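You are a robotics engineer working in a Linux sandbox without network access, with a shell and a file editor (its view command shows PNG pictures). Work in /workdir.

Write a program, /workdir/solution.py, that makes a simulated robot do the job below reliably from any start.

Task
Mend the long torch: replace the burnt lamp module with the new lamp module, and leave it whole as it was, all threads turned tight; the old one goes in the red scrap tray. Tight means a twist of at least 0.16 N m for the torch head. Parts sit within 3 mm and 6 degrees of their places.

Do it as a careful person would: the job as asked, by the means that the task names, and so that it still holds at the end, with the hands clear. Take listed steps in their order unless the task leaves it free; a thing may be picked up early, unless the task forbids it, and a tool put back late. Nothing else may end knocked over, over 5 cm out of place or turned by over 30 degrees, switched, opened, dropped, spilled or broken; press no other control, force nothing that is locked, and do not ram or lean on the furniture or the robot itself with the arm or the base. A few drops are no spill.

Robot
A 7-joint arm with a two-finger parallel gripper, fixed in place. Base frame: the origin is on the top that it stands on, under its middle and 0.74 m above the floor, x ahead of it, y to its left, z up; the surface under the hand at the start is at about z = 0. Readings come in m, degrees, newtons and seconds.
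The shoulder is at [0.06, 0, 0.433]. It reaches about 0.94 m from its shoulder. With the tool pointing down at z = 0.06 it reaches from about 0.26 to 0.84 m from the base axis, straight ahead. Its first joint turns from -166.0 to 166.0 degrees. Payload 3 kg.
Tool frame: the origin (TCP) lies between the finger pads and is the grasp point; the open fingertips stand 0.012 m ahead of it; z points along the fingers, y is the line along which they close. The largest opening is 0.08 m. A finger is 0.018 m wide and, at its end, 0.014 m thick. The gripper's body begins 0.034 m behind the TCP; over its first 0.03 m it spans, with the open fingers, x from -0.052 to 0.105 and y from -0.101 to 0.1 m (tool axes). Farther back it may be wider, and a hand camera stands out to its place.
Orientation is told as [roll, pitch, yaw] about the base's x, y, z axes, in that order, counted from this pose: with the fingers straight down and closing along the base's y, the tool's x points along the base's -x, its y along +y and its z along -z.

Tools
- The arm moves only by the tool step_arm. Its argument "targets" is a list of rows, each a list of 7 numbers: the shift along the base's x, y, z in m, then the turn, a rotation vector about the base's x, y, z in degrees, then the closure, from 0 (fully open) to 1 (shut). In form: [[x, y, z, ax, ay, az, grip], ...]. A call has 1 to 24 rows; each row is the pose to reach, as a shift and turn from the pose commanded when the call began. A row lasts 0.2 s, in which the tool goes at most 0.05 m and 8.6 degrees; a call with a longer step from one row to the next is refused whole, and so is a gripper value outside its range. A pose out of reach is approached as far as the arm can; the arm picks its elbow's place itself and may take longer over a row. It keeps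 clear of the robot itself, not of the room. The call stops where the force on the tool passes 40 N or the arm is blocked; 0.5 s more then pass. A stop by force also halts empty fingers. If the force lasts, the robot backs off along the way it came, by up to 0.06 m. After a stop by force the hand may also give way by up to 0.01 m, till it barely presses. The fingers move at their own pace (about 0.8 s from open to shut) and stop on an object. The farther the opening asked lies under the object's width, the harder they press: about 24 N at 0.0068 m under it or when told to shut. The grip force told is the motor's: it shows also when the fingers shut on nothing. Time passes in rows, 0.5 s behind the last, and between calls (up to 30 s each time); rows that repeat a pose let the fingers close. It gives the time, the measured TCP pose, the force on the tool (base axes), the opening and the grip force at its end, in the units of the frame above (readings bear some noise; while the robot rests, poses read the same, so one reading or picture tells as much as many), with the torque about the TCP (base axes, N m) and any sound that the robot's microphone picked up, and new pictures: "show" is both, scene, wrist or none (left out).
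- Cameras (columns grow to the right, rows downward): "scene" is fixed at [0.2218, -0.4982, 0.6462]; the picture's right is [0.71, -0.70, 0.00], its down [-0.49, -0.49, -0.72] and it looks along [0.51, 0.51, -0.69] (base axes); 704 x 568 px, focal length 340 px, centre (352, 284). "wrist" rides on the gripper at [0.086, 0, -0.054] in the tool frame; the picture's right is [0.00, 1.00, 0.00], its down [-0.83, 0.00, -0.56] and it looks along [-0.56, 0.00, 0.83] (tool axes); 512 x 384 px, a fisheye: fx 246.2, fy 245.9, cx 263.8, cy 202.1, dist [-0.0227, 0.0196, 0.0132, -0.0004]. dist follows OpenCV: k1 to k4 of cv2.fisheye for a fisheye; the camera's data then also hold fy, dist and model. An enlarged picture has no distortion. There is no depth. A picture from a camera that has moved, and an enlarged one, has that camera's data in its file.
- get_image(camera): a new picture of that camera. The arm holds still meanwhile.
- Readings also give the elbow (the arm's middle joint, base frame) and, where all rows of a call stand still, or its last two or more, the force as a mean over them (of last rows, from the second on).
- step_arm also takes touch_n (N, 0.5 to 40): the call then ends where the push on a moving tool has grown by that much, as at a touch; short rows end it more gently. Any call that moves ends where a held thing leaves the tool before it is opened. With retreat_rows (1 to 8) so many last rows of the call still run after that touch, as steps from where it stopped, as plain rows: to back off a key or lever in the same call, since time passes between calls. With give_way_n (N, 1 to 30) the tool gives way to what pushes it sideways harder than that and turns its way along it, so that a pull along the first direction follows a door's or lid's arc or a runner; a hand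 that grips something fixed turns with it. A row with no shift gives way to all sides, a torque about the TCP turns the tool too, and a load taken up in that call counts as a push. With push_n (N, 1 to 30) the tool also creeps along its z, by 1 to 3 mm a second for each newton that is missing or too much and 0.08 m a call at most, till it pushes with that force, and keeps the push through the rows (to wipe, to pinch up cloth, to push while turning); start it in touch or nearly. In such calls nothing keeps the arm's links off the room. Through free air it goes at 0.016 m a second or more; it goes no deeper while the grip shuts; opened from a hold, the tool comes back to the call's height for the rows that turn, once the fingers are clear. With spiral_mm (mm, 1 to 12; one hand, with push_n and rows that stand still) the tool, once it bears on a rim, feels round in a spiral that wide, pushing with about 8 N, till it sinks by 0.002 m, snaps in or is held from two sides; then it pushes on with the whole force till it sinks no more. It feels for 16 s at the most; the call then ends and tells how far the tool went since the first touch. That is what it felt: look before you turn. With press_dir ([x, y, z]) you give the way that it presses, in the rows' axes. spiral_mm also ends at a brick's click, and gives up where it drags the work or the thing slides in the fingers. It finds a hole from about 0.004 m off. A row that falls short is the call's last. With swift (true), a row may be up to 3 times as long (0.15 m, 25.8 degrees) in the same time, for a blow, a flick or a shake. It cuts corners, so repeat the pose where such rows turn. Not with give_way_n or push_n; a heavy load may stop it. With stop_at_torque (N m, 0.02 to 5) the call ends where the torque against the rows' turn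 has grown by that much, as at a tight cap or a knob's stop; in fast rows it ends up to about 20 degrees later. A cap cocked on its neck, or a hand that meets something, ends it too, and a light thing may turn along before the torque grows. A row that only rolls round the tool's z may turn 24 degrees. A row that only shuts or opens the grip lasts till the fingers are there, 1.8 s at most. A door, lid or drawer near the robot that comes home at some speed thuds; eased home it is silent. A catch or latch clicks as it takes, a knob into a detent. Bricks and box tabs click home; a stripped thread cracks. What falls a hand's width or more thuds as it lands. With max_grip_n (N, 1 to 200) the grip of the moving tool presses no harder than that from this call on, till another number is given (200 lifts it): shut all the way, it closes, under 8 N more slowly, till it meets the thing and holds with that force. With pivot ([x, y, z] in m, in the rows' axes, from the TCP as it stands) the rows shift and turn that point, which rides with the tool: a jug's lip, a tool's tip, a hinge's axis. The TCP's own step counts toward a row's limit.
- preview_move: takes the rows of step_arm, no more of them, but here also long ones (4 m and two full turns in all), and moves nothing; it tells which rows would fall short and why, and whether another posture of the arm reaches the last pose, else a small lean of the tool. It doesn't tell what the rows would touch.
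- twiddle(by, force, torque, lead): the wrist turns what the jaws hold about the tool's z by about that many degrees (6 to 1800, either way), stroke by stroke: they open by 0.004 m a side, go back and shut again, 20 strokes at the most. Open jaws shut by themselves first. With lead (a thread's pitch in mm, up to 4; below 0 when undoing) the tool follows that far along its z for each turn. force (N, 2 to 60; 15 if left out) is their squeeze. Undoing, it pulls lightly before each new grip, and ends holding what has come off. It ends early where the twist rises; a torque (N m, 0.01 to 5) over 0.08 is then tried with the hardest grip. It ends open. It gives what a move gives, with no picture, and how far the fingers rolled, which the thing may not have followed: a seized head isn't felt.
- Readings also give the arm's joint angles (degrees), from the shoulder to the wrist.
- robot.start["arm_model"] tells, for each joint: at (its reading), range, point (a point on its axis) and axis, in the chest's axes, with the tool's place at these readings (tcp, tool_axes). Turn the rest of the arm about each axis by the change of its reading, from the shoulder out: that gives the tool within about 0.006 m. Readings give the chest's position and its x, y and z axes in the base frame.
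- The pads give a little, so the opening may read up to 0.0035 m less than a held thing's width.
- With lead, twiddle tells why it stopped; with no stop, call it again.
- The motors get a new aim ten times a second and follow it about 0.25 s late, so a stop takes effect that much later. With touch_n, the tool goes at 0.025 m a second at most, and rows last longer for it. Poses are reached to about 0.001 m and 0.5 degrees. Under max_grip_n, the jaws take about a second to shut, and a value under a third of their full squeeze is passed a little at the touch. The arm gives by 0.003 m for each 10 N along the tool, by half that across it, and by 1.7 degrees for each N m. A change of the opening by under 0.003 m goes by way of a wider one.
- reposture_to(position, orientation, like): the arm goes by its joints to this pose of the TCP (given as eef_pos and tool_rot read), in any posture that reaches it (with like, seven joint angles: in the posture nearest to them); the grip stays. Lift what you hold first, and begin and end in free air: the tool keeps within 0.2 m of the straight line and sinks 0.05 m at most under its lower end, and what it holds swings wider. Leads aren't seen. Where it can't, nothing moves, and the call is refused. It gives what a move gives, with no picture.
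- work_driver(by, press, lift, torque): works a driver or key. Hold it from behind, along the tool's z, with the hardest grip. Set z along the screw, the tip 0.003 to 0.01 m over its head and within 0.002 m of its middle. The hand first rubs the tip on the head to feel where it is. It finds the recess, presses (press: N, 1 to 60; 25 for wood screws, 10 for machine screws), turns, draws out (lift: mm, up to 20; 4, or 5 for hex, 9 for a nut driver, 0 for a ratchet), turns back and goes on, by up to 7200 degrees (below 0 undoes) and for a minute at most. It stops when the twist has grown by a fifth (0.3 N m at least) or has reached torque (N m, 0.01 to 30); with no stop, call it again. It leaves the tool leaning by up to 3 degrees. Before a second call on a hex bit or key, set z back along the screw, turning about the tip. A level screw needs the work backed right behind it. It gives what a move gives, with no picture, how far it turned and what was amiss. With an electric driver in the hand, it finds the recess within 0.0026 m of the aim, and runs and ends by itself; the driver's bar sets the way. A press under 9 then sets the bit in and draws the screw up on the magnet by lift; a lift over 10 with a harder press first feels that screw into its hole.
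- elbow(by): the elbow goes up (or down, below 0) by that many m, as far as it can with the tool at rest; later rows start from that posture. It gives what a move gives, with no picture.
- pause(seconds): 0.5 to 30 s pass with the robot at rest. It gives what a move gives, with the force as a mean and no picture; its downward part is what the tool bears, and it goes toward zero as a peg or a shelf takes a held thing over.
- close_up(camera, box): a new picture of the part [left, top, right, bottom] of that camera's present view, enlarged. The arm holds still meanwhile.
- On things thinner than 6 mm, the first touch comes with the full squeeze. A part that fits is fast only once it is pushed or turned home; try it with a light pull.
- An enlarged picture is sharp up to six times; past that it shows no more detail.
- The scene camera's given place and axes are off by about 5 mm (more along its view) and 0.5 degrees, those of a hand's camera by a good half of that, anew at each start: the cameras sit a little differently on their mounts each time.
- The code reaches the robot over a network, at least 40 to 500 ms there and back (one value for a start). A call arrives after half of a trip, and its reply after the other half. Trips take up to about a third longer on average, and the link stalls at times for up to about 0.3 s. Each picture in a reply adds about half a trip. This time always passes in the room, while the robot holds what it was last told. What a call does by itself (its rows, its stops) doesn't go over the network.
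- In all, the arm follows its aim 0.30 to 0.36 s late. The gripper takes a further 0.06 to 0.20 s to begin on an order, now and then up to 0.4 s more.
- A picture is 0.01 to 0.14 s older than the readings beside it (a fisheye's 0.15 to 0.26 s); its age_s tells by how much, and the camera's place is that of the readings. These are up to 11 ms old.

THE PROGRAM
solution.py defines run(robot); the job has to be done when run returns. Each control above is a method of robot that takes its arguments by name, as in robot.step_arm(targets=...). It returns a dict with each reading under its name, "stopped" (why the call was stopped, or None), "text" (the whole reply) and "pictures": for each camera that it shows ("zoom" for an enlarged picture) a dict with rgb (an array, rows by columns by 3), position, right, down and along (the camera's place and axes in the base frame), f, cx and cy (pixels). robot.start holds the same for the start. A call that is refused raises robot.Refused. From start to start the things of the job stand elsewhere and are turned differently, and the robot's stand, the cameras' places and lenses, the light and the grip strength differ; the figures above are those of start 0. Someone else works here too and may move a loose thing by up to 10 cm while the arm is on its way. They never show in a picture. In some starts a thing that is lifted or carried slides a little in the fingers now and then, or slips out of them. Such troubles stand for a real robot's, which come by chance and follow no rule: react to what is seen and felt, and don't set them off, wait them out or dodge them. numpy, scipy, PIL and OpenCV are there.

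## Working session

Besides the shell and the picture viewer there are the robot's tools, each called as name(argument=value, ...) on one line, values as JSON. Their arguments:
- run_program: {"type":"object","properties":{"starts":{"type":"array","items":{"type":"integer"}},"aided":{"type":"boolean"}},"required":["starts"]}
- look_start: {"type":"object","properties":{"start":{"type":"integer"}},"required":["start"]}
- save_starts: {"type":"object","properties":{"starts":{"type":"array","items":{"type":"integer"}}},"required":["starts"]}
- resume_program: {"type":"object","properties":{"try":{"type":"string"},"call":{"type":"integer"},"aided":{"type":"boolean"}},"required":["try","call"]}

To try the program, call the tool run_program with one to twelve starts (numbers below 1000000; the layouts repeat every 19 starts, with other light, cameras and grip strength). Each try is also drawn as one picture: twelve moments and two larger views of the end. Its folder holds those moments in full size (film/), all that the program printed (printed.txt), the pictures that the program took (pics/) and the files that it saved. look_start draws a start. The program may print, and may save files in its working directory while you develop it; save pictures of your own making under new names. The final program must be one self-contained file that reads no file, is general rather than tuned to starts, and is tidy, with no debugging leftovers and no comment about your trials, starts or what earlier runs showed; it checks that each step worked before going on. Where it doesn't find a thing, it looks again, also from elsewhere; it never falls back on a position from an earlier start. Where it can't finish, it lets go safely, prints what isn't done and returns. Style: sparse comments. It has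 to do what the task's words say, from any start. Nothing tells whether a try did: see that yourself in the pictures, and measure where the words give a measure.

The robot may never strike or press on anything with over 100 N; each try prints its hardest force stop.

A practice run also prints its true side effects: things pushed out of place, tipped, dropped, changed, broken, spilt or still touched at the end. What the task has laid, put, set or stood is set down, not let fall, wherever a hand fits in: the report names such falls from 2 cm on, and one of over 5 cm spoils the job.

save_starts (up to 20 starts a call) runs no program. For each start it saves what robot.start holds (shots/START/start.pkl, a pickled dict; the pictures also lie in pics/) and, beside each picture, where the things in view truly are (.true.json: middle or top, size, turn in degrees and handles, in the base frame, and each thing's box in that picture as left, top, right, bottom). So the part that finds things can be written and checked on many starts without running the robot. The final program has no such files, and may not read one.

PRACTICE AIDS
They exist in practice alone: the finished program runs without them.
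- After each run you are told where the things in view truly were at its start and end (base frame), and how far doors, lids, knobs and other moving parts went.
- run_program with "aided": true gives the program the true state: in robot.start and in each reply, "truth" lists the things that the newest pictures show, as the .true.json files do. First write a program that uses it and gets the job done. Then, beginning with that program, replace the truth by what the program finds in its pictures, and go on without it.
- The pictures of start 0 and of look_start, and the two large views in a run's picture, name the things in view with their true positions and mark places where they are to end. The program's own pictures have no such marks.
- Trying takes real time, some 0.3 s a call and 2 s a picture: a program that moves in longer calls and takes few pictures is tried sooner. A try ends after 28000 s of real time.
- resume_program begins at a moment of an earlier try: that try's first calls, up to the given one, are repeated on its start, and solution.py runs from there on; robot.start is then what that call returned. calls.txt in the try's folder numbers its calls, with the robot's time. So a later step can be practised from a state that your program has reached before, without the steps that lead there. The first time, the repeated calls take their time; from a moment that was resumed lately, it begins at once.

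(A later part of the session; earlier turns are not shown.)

```bash
cd /workdir && ls dev && wc -l dev/a_core.py dev/b_view.py dev/b2_find.py dev/d_job.py && cat dev/a_core.py
```

```text
a_core.py
b2_find.py
b_view.py
base.py
build.sh
c_aided.py
cam.py
d_job.py
ed.py
final.py
final_014.py
helds.pkl
kin.py
layouts.py
locates.pkl
m011.pkl
mont.py
mounts.pkl
old
probe.py
sh2.py
sh3.py
sh4.py
shots.py
t_115.py
t_bare.py
t_blob.py
t_cal.py
t_cal2.py
t_col.py
t_common.py
t_e.py
t_fit.py
t_g.py
t_gr.py
t_h.py
t_h2.py
t_hs.py
t_look.py
t_ly.py
t_mc.py
t_mo.py
t_n.py
t_or.py
t_or2.py
t_or3.py
t_p51.py
t_pc.py
t_plan.py
t_prof.py
t_rel.py
t_set.py
t_surv.py
t_torch.py
t_w.py
t_wall.py
t_wl.py
v014
z_dev.py
  335 dev/a_core.py
  162 dev/b_view.py
  354 dev/b2_find.py
  672 dev/d_job.py
 1523 total
"""Replaces the burnt lamp module of the long torch."""
import math
from dataclasses import dataclass, replace
from functools import cached_property

import cv2
import numpy as np
from scipy.optimize import least_squares
from scipy.spatial.transform import Rotation

UP = np.array([0.0, 0.0, 1.0])
TOOL_DOWN = np.diag([-1.0, 1.0, -1.0])
MAX_GAP = 0.08

THREAD_PITCH = 0.0015
THREAD_TURN = 1090
TIGHT_TORQUE = 0.26
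GOOD_FIT = 0.39
LOOKOUT = 0.33
BODY_RADIUS = 0.18
TRAY_SIZE = (0.110, 0.085, 0.022)
TRAY_FLOOR = 0.004
LEAFLET_WIDTH, LEAFLET_RUN, LEAFLET_HEIGHT = 0.42, 0.145, 0.265


@dataclass(frozen=True)
class Part:
    """A cylinder whose foot is at seat in the torch. Its other heights count from its foot."""
    name: str
    radius: float
    height: float
    seat: float
    grasp: float
    rims: tuple  # heights of its two edges
    rings: tuple  # radius and height of other circles that show on it
    colour: str = None

    @property
    def plain(self):
        return replace(self, rings=())


NEW_LAMP = Part("new lamp module", 0.0128, 0.0228, 0.116, 0.0215, (0.0014, 0.0214),
                ((0.0115, 0.0223), (0.0035, 0.0247)), "olive")
OLD_LAMP = replace(NEW_LAMP, name="burnt lamp module", colour="dim")
REFLECTOR = Part("reflector", 0.0187, 0.028, 0.132, 0.017, (0.0006, 0.028), ((0.0175, 0.0282), (0.0142, 0.0)))
HEAD = Part("torch head", 0.0243, 0.055, 0.112, 0.036, (0.0007, 0.055),
            ((0.0174, 0.055), (0.0243, 0.049), (0.0225, 0.0)), "olive")
BEZEL = Part("bezel", 0.0242, 0.006, 0.161, 0.0, (0.0001, 0.006), ((0.0174, 0.006),))
NECK = Part("neck", 0.0194, 0.0115, 0.113, 0.0, (0.0115,), ((0.0141, 0.0115), (0.024, 0.0)))
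BELOW = {NEW_LAMP: NECK, REFLECTOR: NEW_LAMP, HEAD: REFLECTOR}


@dataclass
class Pose:
    """Where a part is: its middle, and its axis from foot to top."""
    centre: np.ndarray
    axis: np.ndarray

    @property
    def tilt(self):
        return math.degrees(math.acos(np.clip(self.axis[2], -1, 1)))

    def near(self, other):
        return np.linalg.norm(self.centre - other.centre) < 0.004 and self.axis @ other.axis > 0.99


class Failure(Exception):
    pass


def unit(v):
    return v / np.maximum(np.linalg.norm(v, axis=-1, keepdims=True), 1e-12)


def at(xy, z):
    return np.array([xy[0], xy[1], z])


def heading(degrees):
    return np.array([math.cos(math.radians(degrees)), math.sin(math.radians(degrees)), 0.0])


def bearing(v):
    return math.degrees(math.atan2(v[1], v[0]))


def wrap(degrees, middle=0.0):
    return (degrees - middle + 180) % 360 - 180 + middle


def extent(part, cosine):
    """Half of a part's size along a direction that has this cosine with its axis."""
    return part.height / 2 * abs(cosine) + part.radius * math.sqrt(max(0.0, 1 - cosine ** 2))


def rims(part, pose):
    side = unit(np.cross(pose.axis, [0.3, 0.9, 0.1]))
    angles = np.radians(np.arange(0, 360, 20))[:, None]
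    ring = part.radius * (np.cos(angles) * side + np.sin(angles) * np.cross(pose.axis, side))
    return np.vstack([pose.centre + ring + end * part.height * pose.axis for end in (-0.5, 0.5)])


def tool_axes(yaw, lean=0.0):
    """The tool pointing down; a positive lean raises its camera side."""
    return Rotation.from_euler("yz", [lean, yaw], degrees=True).as_matrix() @ TOOL_DOWN


# ---------------------------------------------------------------- room for the hand

def box_points(low, high, step=0.011):
    axes = [np.linspace(a, b, math.ceil(abs(b - a) / step) + 1) for a, b in zip(low, high)]
    points = np.stack(np.meshgrid(*axes), -1).reshape(-1, 3)
    return points[(np.isclose(points, low) | np.isclose(points, high)).any(1)]


HAND_POINTS = np.vstack([box_points(*corners) for corners in (
    ((-0.022, -0.102, -0.060), (0.022, 0.102, -0.034)),
    ((-0.027, -0.102, -0.085), (0.027, 0.102, -0.060)),
    ((-0.031, -0.102, -0.115), (0.031, 0.102, -0.085)),
    ((-0.052, -0.016, -0.083), (-0.027, 0.016, -0.044)),
    ((0.030, -0.008, -0.100), (0.055, 0.008, -0.078)),
    ((0.055, -0.008, -0.088), (0.078, 0.008, -0.068)),
    ((0.076, -0.016, -0.082), (0.108, 0.016, -0.048)),
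    ((-0.044, -0.030, -0.165), (0.044, 0.030, -0.110)),
    ((-0.035, -0.093, -0.150), (0.035, 0.044, -0.110)))])


def finger_points(gap, slack=0.0):
    """Points of the room that the fingers take, from a gap to one that is wider by some slack."""
    inner, wide = gap / 2, (gap + slack) / 2
    finger = np.vstack([box_points((-0.009, inner, -0.012), (0.009, wide + 0.015, 0.012), 0.006),
                        box_points((-0.010, wide + 0.01, -0.034), (0.010, wide + 0.027, -0.012))])
    return np.vstack([finger, finger * [1, -1, 1]])


def local(points, xy, angle):
    d, along = points[..., :2] - xy[:2], heading(angle)
    return d @ along[:2], d @ [-along[1], along[0]], points[..., 2]


def outside(*excesses):
    excess = np.stack(excesses)
    return np.linalg.norm(np.maximum(excess, 0), axis=0) + np.minimum(excess.max(0), 0)


def cylinder(pose, radius, height):
    def distance(p):
        along = (p - pose.centre) @ pose.axis
        across = np.linalg.norm(p - pose.centre - along[..., None] * pose.axis, axis=-1)
        return outside(across - radius, abs(along) - height / 2)
    return distance


def column(xy, radius, bottom, top):
    return cylinder(Pose(at(xy, (bottom + top) / 2), UP), radius, top - bottom)


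def block(xy, angle, length, width, top):
    def distance(p):
        u, v, z = local(p, xy, angle)
        return outside(abs(u) - length / 2, abs(v) - width / 2, z - top)
    return distance


def tray_walls(xy, angle):
    """The walls with a margin, for they are thin and the tray is light."""
    def distance(p):
        u, v, z = local(p, xy, angle)
        rim = outside(abs(u) - TRAY_SIZE[0] / 2, abs(v) - TRAY_SIZE[1] / 2)
        return outside(abs(rim + 0.002) - 0.006, z - TRAY_SIZE[2] - 0.003)
    return distance


def leaflet_wedge(xy, angle):
    def distance(p):
        u, v, z = local(p, xy, angle)
        face = (z * LEAFLET_RUN - v * LEAFLET_HEIGHT) / math.hypot(LEAFLET_RUN, LEAFLET_HEIGHT)
        return outside(abs(u) - LEAFLET_WIDTH / 2, np.maximum.reduce([face, z - LEAFLET_HEIGHT, v - 0.2]))
    return distance


def wall_face(xy, angle):
    return lambda p: -local(p, xy, angle)[1]


ROBOT_STAND = block(np.array([-0.02, 0.03]), 0, 0.37, 0.39, 0.1)


def clearance(points, obstacles):
    return min(float(distance(points).min()) for distance in obstacles)


# ---------------------------------------------------------------- the arm

class Kinematics:
    def __init__(self, start):
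        model = start["arm_model"]
        chest, axes = np.array(start["chest position"]), np.array(start["chest axes"])
        self.zero = np.array(model["at"])
        self.limits = np.array(model["range"])
        self.points = chest + np.array(model["point"]) @ axes
        self.axes = unit(np.array(model["axis"]) @ axes)
        self.tcp = chest + np.array(model["tcp"]) @ axes
        self.tool = (np.array(model["tool_axes"]) @ axes).T
        self.shoulder = self.points[0]

    def forward(self, q):
        turn, shift, points, axes = np.eye(3), np.zeros(3), [], []
        for point, axis, angle in zip(self.points, self.axes, np.radians(q - self.zero)):
            points.append(turn @ point + shift)
            axes.append(turn @ axis)
            step = cv2.Rodrigues(axes[-1] * angle)[0]
            turn, shift = step @ turn, step @ (shift - points[-1]) + points[-1]
        return turn @ self.tcp + shift, turn @ self.tool, np.array(points), np.array(axes)

    def solve(self, position, axes, seed=None):
        """Joint angles for a pose, elbow up unless a seed says otherwise; None if out of reach."""
        if seed is None:
            swing = bearing(position - self.shoulder)
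            yaw = bearing(axes[:, 1]) - 90
            seed = [swing, 15, 0, 135, 0, 30, wrap(swing - yaw, self.limits[6].mean())]
        q = np.array(seed, float)
        for _ in range(40):
            tcp, tool, points, joints = self.forward(q)
            error = np.r_[position - tcp, Rotation.from_matrix(axes @ tool.T).as_rotvec()]
            if np.linalg.norm(error) < 2e-4:
                inside = (q > self.limits[:, 0] + 2) & (q < self.limits[:, 1] - 2)
                return q if inside.all() else None
            jacobian = np.hstack([np.cross(joints, tcp - points), joints]).T
            step = np.degrees(jacobian.T @ np.linalg.solve(jacobian @ jacobian.T + 1e-4 * np.eye(6), error))
            q += step / max(1.0, abs(step).max() / 15)
        return None

    def wrist_clearance(self, q, obstacles):
        tcp, tool, points, _ = self.forward(q)
        centres = np.vstack([np.linspace(points[3], points[4], 6), tcp - 0.21 * tool[:, 2]])
        return min(clearance(centres, obstacles), centres[:, 2].min()) - 0.07


class Arm:
    """Moves the tool, keeping track of the commanded pose."""

    def __init__(self, robot):
        self.robot = robot
        self.kinematics = Kinematics(robot.start)
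        self.closure = 0.0
        self.read(robot.start)
        self.aim, self.aim_axes = self.position, self.axes

    def read(self, reply):
        self.stopped = reply.get("stopped")
        self.position = np.array(reply["eef_pos"])
        self.axes = Rotation.from_euler("xyz", reply["tool_rot"], degrees=True).as_matrix() @ TOOL_DOWN
        self.joints = np.array(reply["joint angles"])
        self.gap = reply["finger_gap"]

    def rows(self, shifts, turns, **options):
        """Runs rows; tells whether they all ran."""
        targets = [[*map(float, shift), *map(float, turn), self.closure] for shift, turn in zip(shifts, turns)]
        reply = self.robot.step_arm(targets=targets, **options)
        self.read(reply)
        if self.stopped or "out of reach" in reply["text"] or "push_n" in options:
            self.aim, self.aim_axes = self.position, self.axes
            return False
        self.aim = self.aim + shifts[-1]
        self.aim_axes = Rotation.from_rotvec(turns[-1], degrees=True).as_matrix() @ self.aim_axes
        return True

    def stay(self, count, **options):
        return self.rows(np.zeros((count, 3)), np.zeros((count, 3)), **options)

    def line(self, position, axes=None, step=0.025, settle=1, **options):
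        axes = self.aim_axes if axes is None else axes
        while True:
            shift = position - self.aim
            turn = Rotation.from_matrix(axes @ self.aim_axes.T).as_rotvec(degrees=True)
            count = max(1, math.ceil(max(np.linalg.norm(shift) / step, np.linalg.norm(turn) / 6)))
            shares = np.minimum(np.arange(1, count + settle + 1)[:24] / count, 1)[:, None]
            if not self.rows(shares * shift, shares * turn, **options):
                return False
            if shares[-1, 0] == 1:
                return True

    def exactly(self, position, axes):
        """Goes to a pose and takes out what the arm falls short of it."""
        if not self.line(position, axes, step=0.015, settle=3):
            return False
        for _ in range(2):
            error = position - self.position
            if np.linalg.norm(error[:2]) < 0.0004:
                break
            self.line(self.aim + np.clip(error, -0.002, 0.002), settle=2)
        return True

    def repose(self, position, axes, joints):
        angles = Rotation.from_matrix(axes @ TOOL_DOWN).as_euler("xyz", degrees=True)
        try:
            self.read(self.robot.reposture_to(position=position.tolist(), orientation=angles.tolist(),
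                                              like=joints.tolist()))
        except self.robot.Refused:
            self.stopped = None
            return False
        arrived = not self.stopped and np.linalg.norm(self.position - position) < 0.005
        self.aim, self.aim_axes = (position, axes) if arrived else (self.position, self.axes)
        return arrived

    def roll(self, degrees, rise=0.0, pace=12, **options):
        """Turns about the vertical; tells whether the turn was completed."""
        count = math.ceil(abs(degrees) / pace)
        for first in range(0, count, 24):
            shares = np.arange(1, min(24, count - first) + 1)[:, None] / count
            if not self.rows(shares * UP * rise, shares * UP * degrees, **options):
                return False
        return True

    def open(self, gap):
        self.closure = max(0.0, 1 - gap / MAX_GAP)
        self.stay(1)

    def shut(self, force):
        self.closure = 1.0
        self.stay(1, max_grip_n=force)

    def pause(self, seconds):
        reply = self.robot.pause(seconds=seconds)
        self.read(reply)
        return reply

    def load(self):
        reply = self.pause(1.0)
        return -reply.get("mean force", reply["contact_force"])[2]

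    def twist(self):
        return float(np.mean([self.pause(0.5)["wrist_torque"][2] for _ in range(3)]))
```

```bash
cd /workdir && cat dev/d_job.py | sed -n 1,420p
```

```text
# ---------------------------------------------------------------- the job

class Dropped(Exception):
    pass


@dataclass
class Approach:
    """A tool pose, and the direction from which it is reached."""
    point: np.ndarray
    yaw: float
    lean: float = 0.0
    slanted: bool = False

    def __post_init__(self):
        self.axes = tool_axes(self.yaw, self.lean)
        self.back = -self.axes[:, 2] if self.slanted else UP


LEANS = (0, 10, -10, 20, -18, 30, -25)
LEAN_LIMITS = (-25, 45)
TURNS = sorted(range(-105, 200, 5), key=lambda turn: abs(turn - 30))


class Job:
    def __init__(self, robot):
        self.robot = robot
        self.arm = Arm(robot)
        self.kinematics = self.arm.kinematics
        self.eyes = Eyes(robot, self.arm)
        self.torch = self.holder_angle = self.leaflet = self.wall = self.tray = self.table = None
        self.places = {}
        self.held = self.grip = self.taken_up = None
        self.way_out = UP
        self.to_do = ["taking the torch apart", "scrapping the burnt lamp module",
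                      "putting the torch together with the new lamp module", "tightening the torch head"]

    # ------------------------------------------------------------ moving about

    def obstacles(self, without=None):
        if self.leaflet is None:
            return [lambda p: p[..., 2] - LEAFLET_HEIGHT - 0.005]
        found = [ROBOT_STAND, leaflet_wedge(*self.leaflet),
                 column(self.torch, 0.015, 0, 0.102), column(self.torch, 0.024, 0.102, NECK.seat),
                 column(self.torch, 0.021, NECK.seat, NECK.seat + NECK.height),
                 block(self.torch, self.holder_angle, 0.058, 0.058, 0.042),
                 block(self.torch, self.holder_angle, 0.118, 0.069, 0.010)]
        if self.wall:
            found.append(wall_face(*self.wall))
        if self.tray:
            found.append(tray_walls(*self.tray))
        return found + [cylinder(pose, part.radius, part.height + 0.008)
                        for part, pose in self.places.items() if part is not without]

    def outline(self):
        """Points of the hand and its load, in the tool frame."""
        load = [rims(self.held, self.grip)] if self.held else []
        return np.vstack([HAND_POINTS, finger_points(self.arm.gap), *load])

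    def radial(self, point):
        return bearing(point[:2] - self.kinematics.shoulder[:2])

    def within_reach(self, xy, near, far):
        shoulder = self.kinematics.shoulder[:2]
        return shoulder + unit(xy[:2] - shoulder) * np.clip(np.linalg.norm(xy[:2] - shoulder), near, far)

    def postures(self, xy, leans):
        return [(self.radial(xy) + turn, lean) for lean in leans for turn in TURNS]

    def plan(self, target, postures, fingers, without=None, wanted=0.02, least=0.002):
        """The first posture (yaw, lean) that leaves room, else the roomiest; target gives the TCP's place for each."""
        obstacles = self.obstacles(without)
        steps = np.array([0, 0.015, 0.03, 0.045, 0.06, 0.08, 0.1, 0.14, 0.2])[:, None, None]
        best, best_room = None, least
        for yaw, lean in postures:
            for slanted in (False, True)[:2 if lean else 1]:
                way = Approach(target(yaw, lean), yaw, lean, slanted)
                path = way.point + steps * way.back
                tips = path + fingers @ way.axes.T
                room = clearance(tips, obstacles) + 0.004 if tips[..., 2].min() > 0.001 else 0
                room = wanted if room > 0.012 else room
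                if room <= best_room:
                    continue
                hand = path + HAND_POINTS @ way.axes.T
                room = min(room, hand[..., 2].min() + 0.012, clearance(hand, obstacles))
                from_body = np.linalg.norm((hand - self.kinematics.shoulder)[..., :2], axis=-1).min()
                if room <= best_room or hand[..., 2].min() < 0.005 or from_body < BODY_RADIUS:
                    continue
                joints = self.kinematics.solve(way.point, way.axes)
                if joints is None or self.kinematics.wrist_clearance(joints, obstacles) < 0.01:
                    continue
                if self.kinematics.solve(way.point + 0.14 * way.back, way.axes) is None:
                    continue
                if room >= wanted:
                    return way
                best, best_room = way, room + 0.0005
        return best

    def routes(self, way, distance):
        """Ways from here to a distance short of an approach's pose, the lowest first, each with its clearance."""
        arm, obstacles, outline = self.arm, self.obstacles(), self.outline()
        goal = way.point + distance * way.back
        for height in np.arange(0.07, 0.46, 0.02):
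            start = arm.aim + self.way_out * max(0, min(height - arm.aim[2], 0.14 * self.way_out[2])) / self.way_out[2]
            end = goal + way.back * max(0, min(height - goal[2], (0.14 - distance) * way.back[2])) / way.back[2]
            rise, fall = at(start, max(height, start[2])), at(end, max(height, end[2]))
            first = self.kinematics.solve(rise, arm.aim_axes, arm.joints)
            last = self.kinematics.solve(fall, way.axes)
            if first is not None and last is not None:
                poses = [self.kinematics.forward(q)[:2] for q in np.linspace(first, last, 24)]
                swept = np.array([tcp + outline @ axes.T for tcp, axes in poses])
                yield min(clearance(swept, obstacles), swept[..., 2].min()), (start, rise, fall, end, goal), poses, last

    def travel(self, way, distance=0.0):
        """Goes over everything in the way to the given distance short of an approach's pose."""
        arm = self.arm
        route = next((route for least in (0.018, 0.01, 0.002) for route in self.routes(way, distance)
                      if route[0] > least), None)
        if route is None:
            raise Failure("there is no clear way for the arm")
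        _, (start, rise, fall, end, goal), poses, joints = route
        for point in (start, rise):
            if np.linalg.norm(point - arm.aim) > 0.001:
                self.expect(arm.line(point, settle=0))
        if not arm.repose(fall, way.axes, joints):
            self.expect(not arm.stopped)
            for pose in poses[3::4]:
                self.expect(arm.line(*pose, settle=0))
        self.way_out = way.back
        if np.linalg.norm(end - arm.aim) > 0.001 and way.slanted:
            self.expect(arm.line(end, settle=0))
        self.expect(arm.line(goal, settle=2))

    def expect(self, arrived=True):
        if self.held and (self.arm.gap < 0.01 or "left the tool" in (self.arm.stopped or "")):
            raise Dropped
        if not arrived:
            raise Failure(f"the arm did not get where it should ({self.arm.stopped})")

    def touch(self, position, step=0.002, force=3.0):
        """Creeps toward a position; tells whether something was met."""
        met = not self.arm.line(position, step=step, settle=0, touch_n=force)
        self.expect()
        return met

    # ------------------------------------------------------------ looking about

    def look_round(self, xy, look, height=LOOKOUT, turns=(-60, 45, 150)):
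        """Looks from three sides, from above a place or as near to it as is safe."""
        offset = xy[:2] - self.torch
        xy = self.within_reach(self.torch + unit(offset) * min(np.linalg.norm(offset), 0.18), 0.295, 0.72)
        if wrap(bearing(self.arm.aim_axes[:, 1]) - 90 - self.radial(xy), 45) > 45:
            turns = turns[::-1]
        seen = []
        for turn in turns:
            self.travel(Approach(at(xy, height), self.radial(xy) + turn))
            seen.append(look())
        return seen

    def find_torch(self):
        views = [View(self.robot.start["pictures"]["scene"]), self.eyes.view(self.eyes.lens)]
        sweep = [0.55 * heading(angle)[:2] for angle in (0, 40, -40, 80, -80, 120, -120)]
        for xy in [xy for xy, _ in torch_candidates(views)[:2]] + sweep:
            lookout = self.within_reach(xy - 0.06 * heading(self.radial(xy))[:2], 0.3, 0.47)
            self.travel(Approach(at(lookout, LOOKOUT + 0.02), self.radial(xy)))
            views.append(self.eyes.wide())
            for guess, _ in torch_candidates(views):
                top = at(guess, BEZEL.seat + BEZEL.height / 2)
                bezel, value = fit_nearby(BEZEL, [self.eyes.zoom(top, 0.075)], Pose(top, UP), 0.045)
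                if value > GOOD_FIT:
                    return bezel.centre[:2]
        raise Failure("the torch was not found")

    def sight_bezel(self):
        """A view of the torch head's bezel, and the bezel's place in the camera's frame if it shows there."""
        top = at(self.torch, BEZEL.seat + BEZEL.height / 2)
        view = self.eyes.zoom(top, 0.042)
        bezel, value = fit_bezel(view, top, 0.016)
        return view, (bezel.centre - view.origin) @ view.axes if value > GOOD_FIT else None

    def calibrate(self, sightings, nominal):
        good = [(view, there) for view, there in sightings if there is not None]
        if len(good) < max(3, len(sightings) - 1):
            raise Failure("the torch head was not seen well enough")
        self.eyes.mount, self.torch = calibrate(*zip(*good), nominal, self.torch)

    def survey(self):
        self.torch, nominal = self.find_torch(), self.eyes.mount
        views, sightings = zip(*self.look_round(self.torch, lambda: (self.eyes.wide(), self.sight_bezel())))
        self.calibrate(sightings, nominal)
        for view in views:
            view.place(self.eyes.mount)
        self.holder_angle = find_holder(views, self.torch)
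        self.leaflet = find_leaflet(views, self.torch)[0]
        self.wall = find_wall(views, self.torch, self.leaflet[1])
        self.places = {part: self.seated(part) for part in (OLD_LAMP, REFLECTOR, HEAD)}
        self.calibrate([*sightings, *self.look_round(self.torch, self.sight_bezel, 0.215, (-75, 45, 165))], nominal)
        self.find_tray(views, self.torch)
        self.table = TableMap(views, self.torch, 0.42, self.obstacles())
        if not self.spot(NEW_LAMP, views, self.table):
            self.search(NEW_LAMP, self.torch)

    def lookouts(self, xy):
        ring = [self.torch + 0.2 * heading(self.radial(self.torch) + turn)[:2] for turn in (0, 90, -90, 180)]
        return [xy[:2], self.torch, *ring]

    def find_tray(self, views, near):
        lookouts = self.lookouts(near)
        while True:
            tray, value = find_tray(views, near, 0.45)
            if value > 0.4:
                self.tray = tray
                return
            if not lookouts:
                raise Failure("the scrap tray was not found")
            views = self.look_round(lookouts.pop(0), self.eyes.wide)

    def floor(self, part, pose):
        return part.seat if self.on_torch(pose) else TRAY_FLOOR if self.in_tray(pose) else 0.0

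    def could_rest(self, part, pose):
        lowest = pose.centre[2] - extent(part, pose.axis[2])
        if self.on_torch(pose):
            return lowest > part.seat - 0.003
        return -0.004 < lowest < 0.014 and clearance(pose.centre, self.obstacles()) > 0.002

    def make_out(self, part, views, xy, floors):
        """The plain outline of a part that rests near a place, or None."""
        *slanting, lying = (resting_states(part, xy, floors, tilt, 0.012) for tilt in (0, 20, 45, 70, 90))
        fits = [fit_free(part, views, states) for states in slanting + np.array_split(lying, 2)]
        fits = [(pose, value) for pose, value in fits
                if self.could_rest(part, pose) and colour_share(part, views, pose) > 0.3]
        pose, value = max(fits, key=lambda found: found[1], default=(None, 0))
        return pose if value > GOOD_FIT else None

    def inspect(self, part, xy, floors=(0.0, 0.006)):
        """Notes how a part rests near a place; tells whether it is there."""
        point, obstacles = at(xy, floors[0] + part.radius), self.obstacles()
        views = self.look_round(xy, lambda: self.eyes.zoom(point, part.height / 2 + 0.035), LOOKOUT - 0.02)
        views = [view for view in views if view.sees(point, obstacles)]
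        pose = self.make_out(part, views, xy, floors) if len(views) > 1 else None
        if pose is None:
            return False
        if pose.tilt > 45 and part is not OLD_LAMP:
            self.places[part] = pose
            views += self.look_at_end(part, pose)
            pose, _ = fit_free(part, views, np.r_[pose.centre, pose.axis][None])
        both = (settled(part, Pose(pose.centre, sign * pose.axis), self.floor(part, pose)) for sign in (1, -1))
        self.places[part] = max(both, key=lambda either: end_marks(part, views, either))
        return True

    def look_at_end(self, part, pose):
        """A slanting view of one end of a lying part, if there is room for one."""
        postures = [(bearing(pose.axis) + end + aside, -10) for aside in (0, 25, -25) for end in (0, 180)]
        for height in (0.07, 0.12, 0.18):
            way = self.plan(lambda yaw, _: pose.centre + height * (UP - 0.4 * heading(yaw)), postures,
                            finger_points(self.arm.gap), least=0.015)
            if way:
                self.travel(way)
                return [self.eyes.zoom(pose.centre, part.height / 2 + 0.025)]
        return []

    def spot(self, part, views, table):
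        """Inspects the likeliest places on the table; tells whether the part was found."""
        return any(self.inspect(part, xy) for xy in guesses(part, views, table, self.tray[0])[:3])

    def search(self, part, near):
        """Finds a part that is not where it was thought to be."""
        self.places.pop(part, None)
        floors = np.arange(part.seat, self.rim() + 0.005, 0.005)
        torch_open = self.rim() < HEAD.seat + HEAD.height
        for lookout in self.lookouts(near):
            if torch_open and np.linalg.norm(lookout - self.torch) < 0.05 and self.inspect(part, self.torch, floors):
                return
            views = self.look_round(lookout, self.eyes.wide)
            self.find_tray(views, self.tray[0])
            if self.spot(part, views, TableMap(views, lookout, 0.42, self.obstacles())):
                return
        raise Failure(f"the {part.name} was not found")

    def find_again(self, part, pose):
        """Looks closely at where a part should be, and then elsewhere."""
        self.places.pop(part, None)
        if self.on_torch(pose) or not self.inspect(part, pose.centre):
            self.search(part, pose.centre)

    # ------------------------------------------------------------ taking

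    def seated(self, part):
        return Pose(at(self.torch, part.seat + part.height / 2), UP)

    def on_torch(self, pose):
        return np.linalg.norm(pose.centre[:2] - self.torch) < 0.03 and pose.centre[2] > 0.1

    def rim(self):
        """The height of the torch with what is on it."""
        tops = [pose.centre[2] + part.height / 2 + 0.004 for part, pose in self.places.items() if self.on_torch(pose)]
        return max([NECK.seat + NECK.height, *tops])

    @staticmethod
    def grasp_point(part, pose, lean, slant=0.0):
        dip = 0.012 * math.cos(math.radians(lean)) + 0.009 * math.sin(math.radians(abs(lean)))
        if abs(pose.axis[2]) > 0.7:
            upward = pose.axis * np.sign(pose.axis[2])
            return pose.centre + (part.grasp - part.height / 2) * upward + max(0.0, dip - 0.012) * UP
        point = pose.centre + (slant == 0) * (min(part.grasp, part.height - 0.003) - part.height / 2) * pose.axis
        return at(point, max(point[2], pose.centre[2] - extent(part, pose.axis[2]) + dip + 0.003))

    @staticmethod
    def righting_postures(pose, low=LEAN_LIMITS[0], high=LEAN_LIMITS[1]):
        """The postures from which leaning the other way raises a lying part."""
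        return [(bearing(pose.axis) + 180, low), (bearing(pose.axis), high)]

    def grasp_choices(self, part, pose):
        """Sets of postures, each with the cosine between jaws and part; those that right it farthest first."""
        def across(turns):
            return [(bearing(pose.axis) + turn + end, lean) for turn in turns for lean in LEANS for end in (0, 180)]

        if pose.tilt > 170 and part is not OLD_LAMP:
            yield self.postures(pose.centre, LEAN_LIMITS), 0
            yield self.postures(pose.centre, (-18, 38)), 0
        if not 10 < pose.tilt < 170:
            yield self.postures(pose.centre, LEANS), 0
            return
        if pose.tilt > 45 and part is not OLD_LAMP:
            yield self.righting_postures(pose), 0
            yield self.righting_postures(pose, -18, 42), 0
        yield across((0, 12, -12)), 0
        if 60 < pose.tilt < 120:
            yield across((90, 78, 102)), 1
        yield across((24, -24)), 0

    def grasp(self, part, pose, failed=()):
        """An approach, unlike those that have failed, and an opening for taking a part; askew as a last resort."""
        def untried(yaw, lean):
            return all(abs(wrap(yaw - way.yaw)) > 14 or abs(lean - way.lean) > 5 for way in failed)

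        slack = 0.016 if part.radius < 0.015 else 0.024
        if pose.tilt == 0 and self.on_torch(pose):
            return Approach(self.grasp_point(part, pose, 0), self.radial(pose.centre) + 30), 2 * part.radius + slack
        square, askew = list(self.grasp_choices(part, pose)), [(self.postures(pose.centre, LEANS), 0.7)]
        for least, slack, choices in ((0.006, slack, square), (0.001, 0.011, square), (0.001, 0.005, askew)):
            for postures, slant in choices:
                width = 2 * extent(part, slant) + 0.004 * slant
                way = self.plan(lambda _, lean: self.grasp_point(part, pose, lean, slant),
                                [posture for posture in postures if untried(*posture)], finger_points(width, slack),
                                without=part, least=least)
                if way:
                    return way, min(width + slack, MAX_GAP)
        raise Failure(f"the hand does not fit round the {part.name}")

    def close_on(self, part, pose):
        """Shuts the jaws; tells whether the part is between them. One that is askew counts as held by its ends."""
        arm = self.arm
        arm.shut(40)
        axis, width = pose.axis @ arm.axes, 2 * part.radius
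        narrowest = width if abs(axis[1]) < 0.45 else min(width, part.height)
        if not narrowest - 0.005 < arm.gap < max(width, 2 * extent(part, axis[1])) + 0.0015:
            return False
        axis = unit(axis * ([1, 0, 1] if abs(axis[1]) < 0.45 and arm.gap < width + 0.0015 else [0, 1, 0]))
        self.held, self.grip = part, Pose((pose.centre - arm.position) @ arm.axes * [1, 0, 1], axis)
        self.taken_up = UP @ arm.axes
        self.places.pop(part, None)
        return True

    def take(self, part):
        arm, failed, confirmed = self.arm, [], False
        for _ in range(10):
            pose = self.places[part]
            if part is HEAD and self.on_torch(pose) and pose.centre[2] < self.seated(HEAD).centre[2] + 0.007:
                return self.unscrew()
            way, gap = self.grasp(part, pose, failed)
            self.travel(way, 0.06)
            arm.open(gap)
            seen = self.eyes.locate(part, pose) or (pose if confirmed else None)
            if seen is None:
                self.find_again(part, pose)
                confirmed = self.places[part].near(pose)
                continue
            self.places[part], confirmed = seen, False
            if not seen.near(pose):
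                continue
            way.point = way.point + (seen.centre - pose.centre) * [1, 1, 0]
            if not self.touch(way.point + 0.003 * way.back, 0.004) and arm.exactly(way.point, way.axes):
                if self.close_on(part, seen):
                    self.expect(arm.line(way.point + 0.012 * UP, step=0.004, settle=0))
                    self.expect(arm.line(arm.aim + 0.028 * way.back, step=0.01, settle=0))
                    return
                arm.open(gap)
            failed.append(way)
            self.expect(arm.line(way.point + 0.06 * way.back))
        raise Failure(f"the {part.name} could not be grasped")

    # ------------------------------------------------------------ putting

    def upright_lean(self):
        """The lean at which the held part stands upright or, if held by its ends, lies as it did."""
        x, _, z = self.grip.axis if abs(self.grip.axis[1]) < 0.5 else self.taken_up
        return math.degrees(math.atan2(x, -z))

    def resting(self, xy, floor):
        """For plan: the TCP's place with the held part down on a floor."""
        def target(yaw, lean):
            axes = tool_axes(yaw, lean)
            return at(xy, floor + extent(self.held, (axes @ self.grip.axis)[2])) - axes @ self.grip.centre
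        return target

    def let_go(self, slack):
        arm = self.arm
        pose = Pose(arm.position + arm.axes @ self.grip.centre, arm.axes @ self.grip.axis)
        arm.open(max(arm.gap, 2 * extent(self.held, self.grip.axis[1])) + slack)
        self.held = None
        return pose

    def set_down(self, way, xy, floor):
        """Sets the held part down and sees how it has come to rest; tells whether the floor was as expected."""
        arm, part = self.arm, self.held
        self.grip = self.eyes.in_hand(part, self.grip)
```

```bash
cd /workdir && cat dev/d_job.py | sed -n 420,700p
```

```text
        self.grip = self.eyes.in_hand(part, self.grip)
        point = self.resting(xy, floor)(way.yaw, way.lean)
        met = self.touch(point + 0.008 * way.back, 0.005) or self.touch(at(arm.aim, point[2] - 0.012))
        if not met or arm.position[2] > point[2] + 0.008:
            self.expect(arm.line(point + 0.07 * way.back))
            return False
        pose = self.let_go(0.014)
        self.expect(arm.line(arm.aim + 0.06 * way.back, step=0.012, settle=2))
        seen = self.eyes.locate(part, Pose(at(pose.centre, floor + part.height / 2), UP), 0.016)
        if seen and pose.tilt < 45:
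            self.places[part] = seen
        else:
            self.find_again(part, pose)
        return True

    def free_spots(self):
        spots = np.vstack([at(self.torch, 0) + circle(radius, 0.01, 36) for radius in np.arange(0.11, 0.27, 0.025)])
        reach = np.linalg.norm(spots[:, :2] - self.kinematics.shoulder[:2], axis=1)
        room = np.min([distance(spots) for distance in self.obstacles()], 0)
        usable = (reach > 0.3) & (reach < 0.72) & (room > 0.05)
        spots, room = spots[usable, :2], room[usable]
        cost = np.linalg.norm(spots - self.torch, axis=1) + 2 * np.maximum(0, 0.08 - room)
        for xy in [self.tray[0]] + [pose.centre[:2] for pose in self.places.values() if not self.on_torch(pose)]:
            cost += 3 * np.maximum(0, 0.15 - np.linalg.norm(spots - xy, axis=1))
        return (xy for xy in spots[np.argsort(cost)] if self.table.bare(xy, 0.045))

    def leads_on(self, xy, yaw, lean):
        """Whether the held part, set down like this, stands or lies so that it can be righted next."""
        part, axis = self.held, tool_axes(yaw, lean) @ self.grip.axis
        if abs(axis[2]) > 0.8:
            return True
        pose = Pose(at(xy, part.radius), unit(axis * [1, 1, 0]))
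        return bool(self.plan(lambda _, lean: self.grasp_point(part, pose, lean), self.righting_postures(pose),
                              finger_points(2 * part.radius, 0.024), least=0.015))

    def park(self):
        """Stands the held part on bare table; tells whether it is upright there."""
        part, taken = self.held, []
        self.expect(self.arm.stay(2))
        self.grip = self.eyes.in_hand(part, self.grip)
        for lean in np.clip(self.upright_lean(), *LEAN_LIMITS) * np.array([1, 0.85, 0.5]):
            for xy in self.free_spots():
                if len(taken) > 4 or any(np.linalg.norm(xy - other) < 0.07 for other in taken):
                    continue
                postures = (posture for posture in self.postures(xy, [lean])[::2] if self.leads_on(xy, *posture))
                way = self.plan(self.resting(xy, 0), postures, finger_points(self.arm.gap, 0.024), least=0.016)
                if way:
                    self.travel(way, 0.07)
                    tray_there = share([self.eyes.wide()], "red", circle(0.04, 0.01), at(xy, 0)[None])[0] > 0.2
                    if not tray_there and self.set_down(way, xy, 0):
                        return self.places[part].tilt == 0
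                    taken.append(xy)
        raise Failure(f"there is no free place for the {part.name}")

    def in_tray(self, pose):
        along, across, z = local(pose.centre, *self.tray)
        return abs(along) < TRAY_SIZE[0] / 2 - 0.008 and abs(across) < TRAY_SIZE[1] / 2 - 0.008 and z < 0.025

    def scrap(self):
        """Sets the held part into the tray; tells whether it is there."""
        part = self.held
        for _ in range(5):
            xy = self.tray[0]
            leans = sorted(LEANS, key=lambda lean: abs(wrap(4 * (lean - self.upright_lean()))))
            way = self.plan(self.resting(xy, TRAY_FLOOR), self.postures(xy, leans), finger_points(self.arm.gap, 0.014))
            if way is None:
                raise Failure("the hand does not fit into the scrap tray")
            self.travel(way, 0.09)
            self.find_tray([self.eyes.wide()], xy)
            if np.linalg.norm(self.tray[0] - xy) < 0.01:
                if np.linalg.norm(self.arm.aim - way.point) > 0.1:
                    self.travel(way, 0.09)
                if self.set_down(way, xy, TRAY_FLOOR):
                    return self.in_tray(self.places[part])
        raise Failure(f"the {part.name} could not be set into the scrap tray")

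    def over_seat(self, xy):
        yaw, lean = self.radial(self.torch) + 45, self.upright_lean()
        return Approach(self.resting(xy, self.held.seat)(yaw, lean), yaw, lean)

    def put_on_torch(self, below):
        """Sets the held part onto the one below it in the torch; tells whether it sits there."""
        arm, part = self.arm, self.held
        if abs(self.grip.axis[1]) > 0.5 or not -32 < self.upright_lean() < 40:
            self.park()
            return False
        depth = self.rim() - part.seat
        allowed = 0.007 if part is HEAD else 0.002
        for _ in range(3):
            self.travel(self.over_seat(self.torch), depth + 0.05)
            base = self.eyes.locate(below, self.seated(below), 0.005)
            if base is None and below is not NECK:
                self.park()
                self.search(below, self.torch)
                if not self.sits(below):
                    self.carry(below, self.put_on_torch, BELOW[below])
                return False
            if base and below is NECK:
                self.torch = base.centre[:2]
            self.grip = self.eyes.in_hand(part, self.grip)
            way = self.over_seat(base.centre if part is REFLECTOR else self.torch)
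            self.expect(arm.exactly(way.point + (depth + 0.003) * UP, way.axes))
            before = self.grip
            self.grip = self.eyes.in_hand(part, before)
            if np.linalg.norm(self.grip.centre - before.centre) > 0.001:
                continue
            self.touch(at(arm.aim, way.point[2] - 0.004))
            if arm.position[2] - way.point[2] > allowed:
                arm.stay(3, push_n=8, spiral_mm=4, press_dir=[0, 0, -1])
                self.expect()
            if arm.position[2] - way.point[2] < allowed:
                self.expect(arm.line(at(way.point, arm.position[2] + 0.0005), step=0.002))
                if part is HEAD:
                    return self.screw_on()
                self.let_go(0.018)
                self.expect(arm.line(arm.aim + 0.06 * UP, step=0.012, settle=2))
                seen = self.eyes.locate(part, self.seated(part), 0.005)
                if seen is None:
                    self.search(part, self.torch)
                else:
                    self.places[part] = seen
                return self.sits(part)
            self.expect(arm.line(arm.aim + 0.03 * UP, step=0.01))
        self.park()
        return False

    def sits(self, part):
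        pose = self.places[part]
        return pose.tilt == 0 and np.linalg.norm(pose.centre - self.seated(part).centre) < 0.0028

    def carry(self, part, deliver, *details):
        """Takes a part and delivers it, fetching it again if it slips or does not end as it should."""
        for _ in range(10):
            try:
                self.take(part)
                if deliver(*details):
                    return
            except Dropped:
                self.held = None
                near = self.arm.position
                self.arm.line(self.arm.aim + 0.05 * self.way_out)
                self.arm.open(MAX_GAP)
                self.search(part, near)
                if part is OLD_LAMP and self.in_tray(self.places[part]):
                    return
        raise Failure(f"the {part.name} could not be brought to its place")

    # ------------------------------------------------------------ the thread

    def over_head(self, turn):
        return Approach(at(self.torch, HEAD.seat + HEAD.grasp), self.radial(self.torch) + turn)

    def regrip_head(self, turn, height):
        arm, way = self.arm, self.over_head(turn)
        self.held = None
        arm.open(0.07)
        yaw = wrap(bearing(arm.aim_axes[:, 1]) - 90, self.radial(self.torch) + 45)
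        if arm.aim_axes[2, 2] > -0.998:
            self.expect(arm.line(way.point + height * UP, tool_axes(yaw), settle=0))
        if abs(way.yaw - yaw) > 6:
            self.expect(arm.roll(way.yaw - yaw, pace=23))
        self.expect(arm.line(way.point + height * UP, way.axes, settle=0))
        if not self.close_on(HEAD, Pose(self.seated(HEAD).centre + height * UP, UP)):
            raise Failure("the torch head is not between the fingers")

    def unscrew(self):
        """Ends with the head lifted off; a head that is free weighs much less than the torch."""
        arm, way = self.arm, self.over_head(60)
        turned = (self.places[HEAD].centre[2] - self.seated(HEAD).centre[2]) / THREAD_PITCH * 360
        self.travel(way, 0.05)
        arm.open(MAX_GAP)
        self.expect(arm.line(way.point, step=0.015, settle=0))
        while turned < 2.5 * THREAD_TURN:
            stroke = 232 if turned < THREAD_TURN else 150
            self.regrip_head(-95, min(turned, THREAD_TURN) / 360 * THREAD_PITCH)
            self.expect(arm.roll(stroke, pace=13))
            turned += stroke
            if turned < THREAD_TURN:
                continue
            home = arm.aim
            arm.line(home + 0.009 * UP, step=0.003)
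            if arm.load() < 2.5 and arm.gap > HEAD.radius:
                self.expect(arm.line(home + 0.06 * UP, step=0.01, settle=0))
                return
            if arm.gap < HEAD.radius:
                raise Dropped
            self.touch(home, force=6)
        raise Failure("the torch head does not come off")

    def tighten(self):
        """Inches the head on; tells whether it has become tight."""
        for _ in range(16):
            twist = self.arm.twist()
            if twist > TIGHT_TORQUE:
                return True
            self.arm.roll(-2 if twist > 0.15 else -3 if twist > 0.08 else -5)
        return False

    def screw_on(self):
        """Turns the head home; tells whether it is tight and at its height."""
        arm, turned = self.arm, 0.0
        self.to_do = self.to_do[-1:]
        self.regrip_head(155, THREAD_TURN / 360 * THREAD_PITCH)
        while turned < 2 * THREAD_TURN:
            before, far = arm.axes, turned + 232 < THREAD_TURN - 100
            if turned < 300:
                arm.line(arm.aim - 0.001 * UP, settle=0)
            loose = arm.roll(-232 if far else -190, pace=13 if far else 6, stop_at_torque=0.12)
            turned += wrap(bearing(before[:, 1]) - bearing(arm.axes[:, 1]), 150)
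            if not loose and self.tighten():
                self.let_go(0.03)
                self.expect(arm.line(arm.aim + 0.068 * UP, step=0.015, settle=2))
                view, there = self.sight_bezel()
                excess = 0.0 if there is None else (view.origin + view.axes @ there)[2] - BEZEL.seat - BEZEL.height / 2
                self.places[HEAD] = Pose(self.seated(HEAD).centre + max(0.0, excess) * UP, UP)
                return excess < 0.0018
            self.regrip_head(155, max(0, THREAD_TURN - turned) / 360 * THREAD_PITCH)
        raise Failure("the torch head does not get tight")

    # ------------------------------------------------------------ all of it

    def mend(self):
        self.survey()
        self.carry(HEAD, self.park)
        self.carry(REFLECTOR, self.park)
        self.to_do.pop(0)
        self.carry(OLD_LAMP, self.scrap)
        self.to_do.pop(0)
        for part, below in BELOW.items():
            self.carry(part, self.put_on_torch, below)

    def withdraw(self):
        """Sets down whatever is held and takes the hand clear."""
        arm = self.arm
        if self.held and not (self.held is HEAD and np.linalg.norm(arm.position - self.over_head(0).point) < 0.008):
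            try:
                self.park()
            except (Failure, Dropped):
                arm.line(at(arm.aim, 0.015), step=0.005, settle=0, touch_n=3)
        if arm.closure == 1:
            arm.open(arm.gap + 0.016)
        arm.line(arm.aim + 0.06 * self.way_out)
        arm.line(at(arm.aim, max(arm.aim[2], LOOKOUT)))


def run(robot):
    job = Job(robot)
    try:
        job.mend()
        print("The torch is mended.")
    except (Failure, robot.Refused) as failure:
        print(f"Stopped, because {failure}. Not done: {'; '.join(job.to_do)}.")
    job.withdraw()
```

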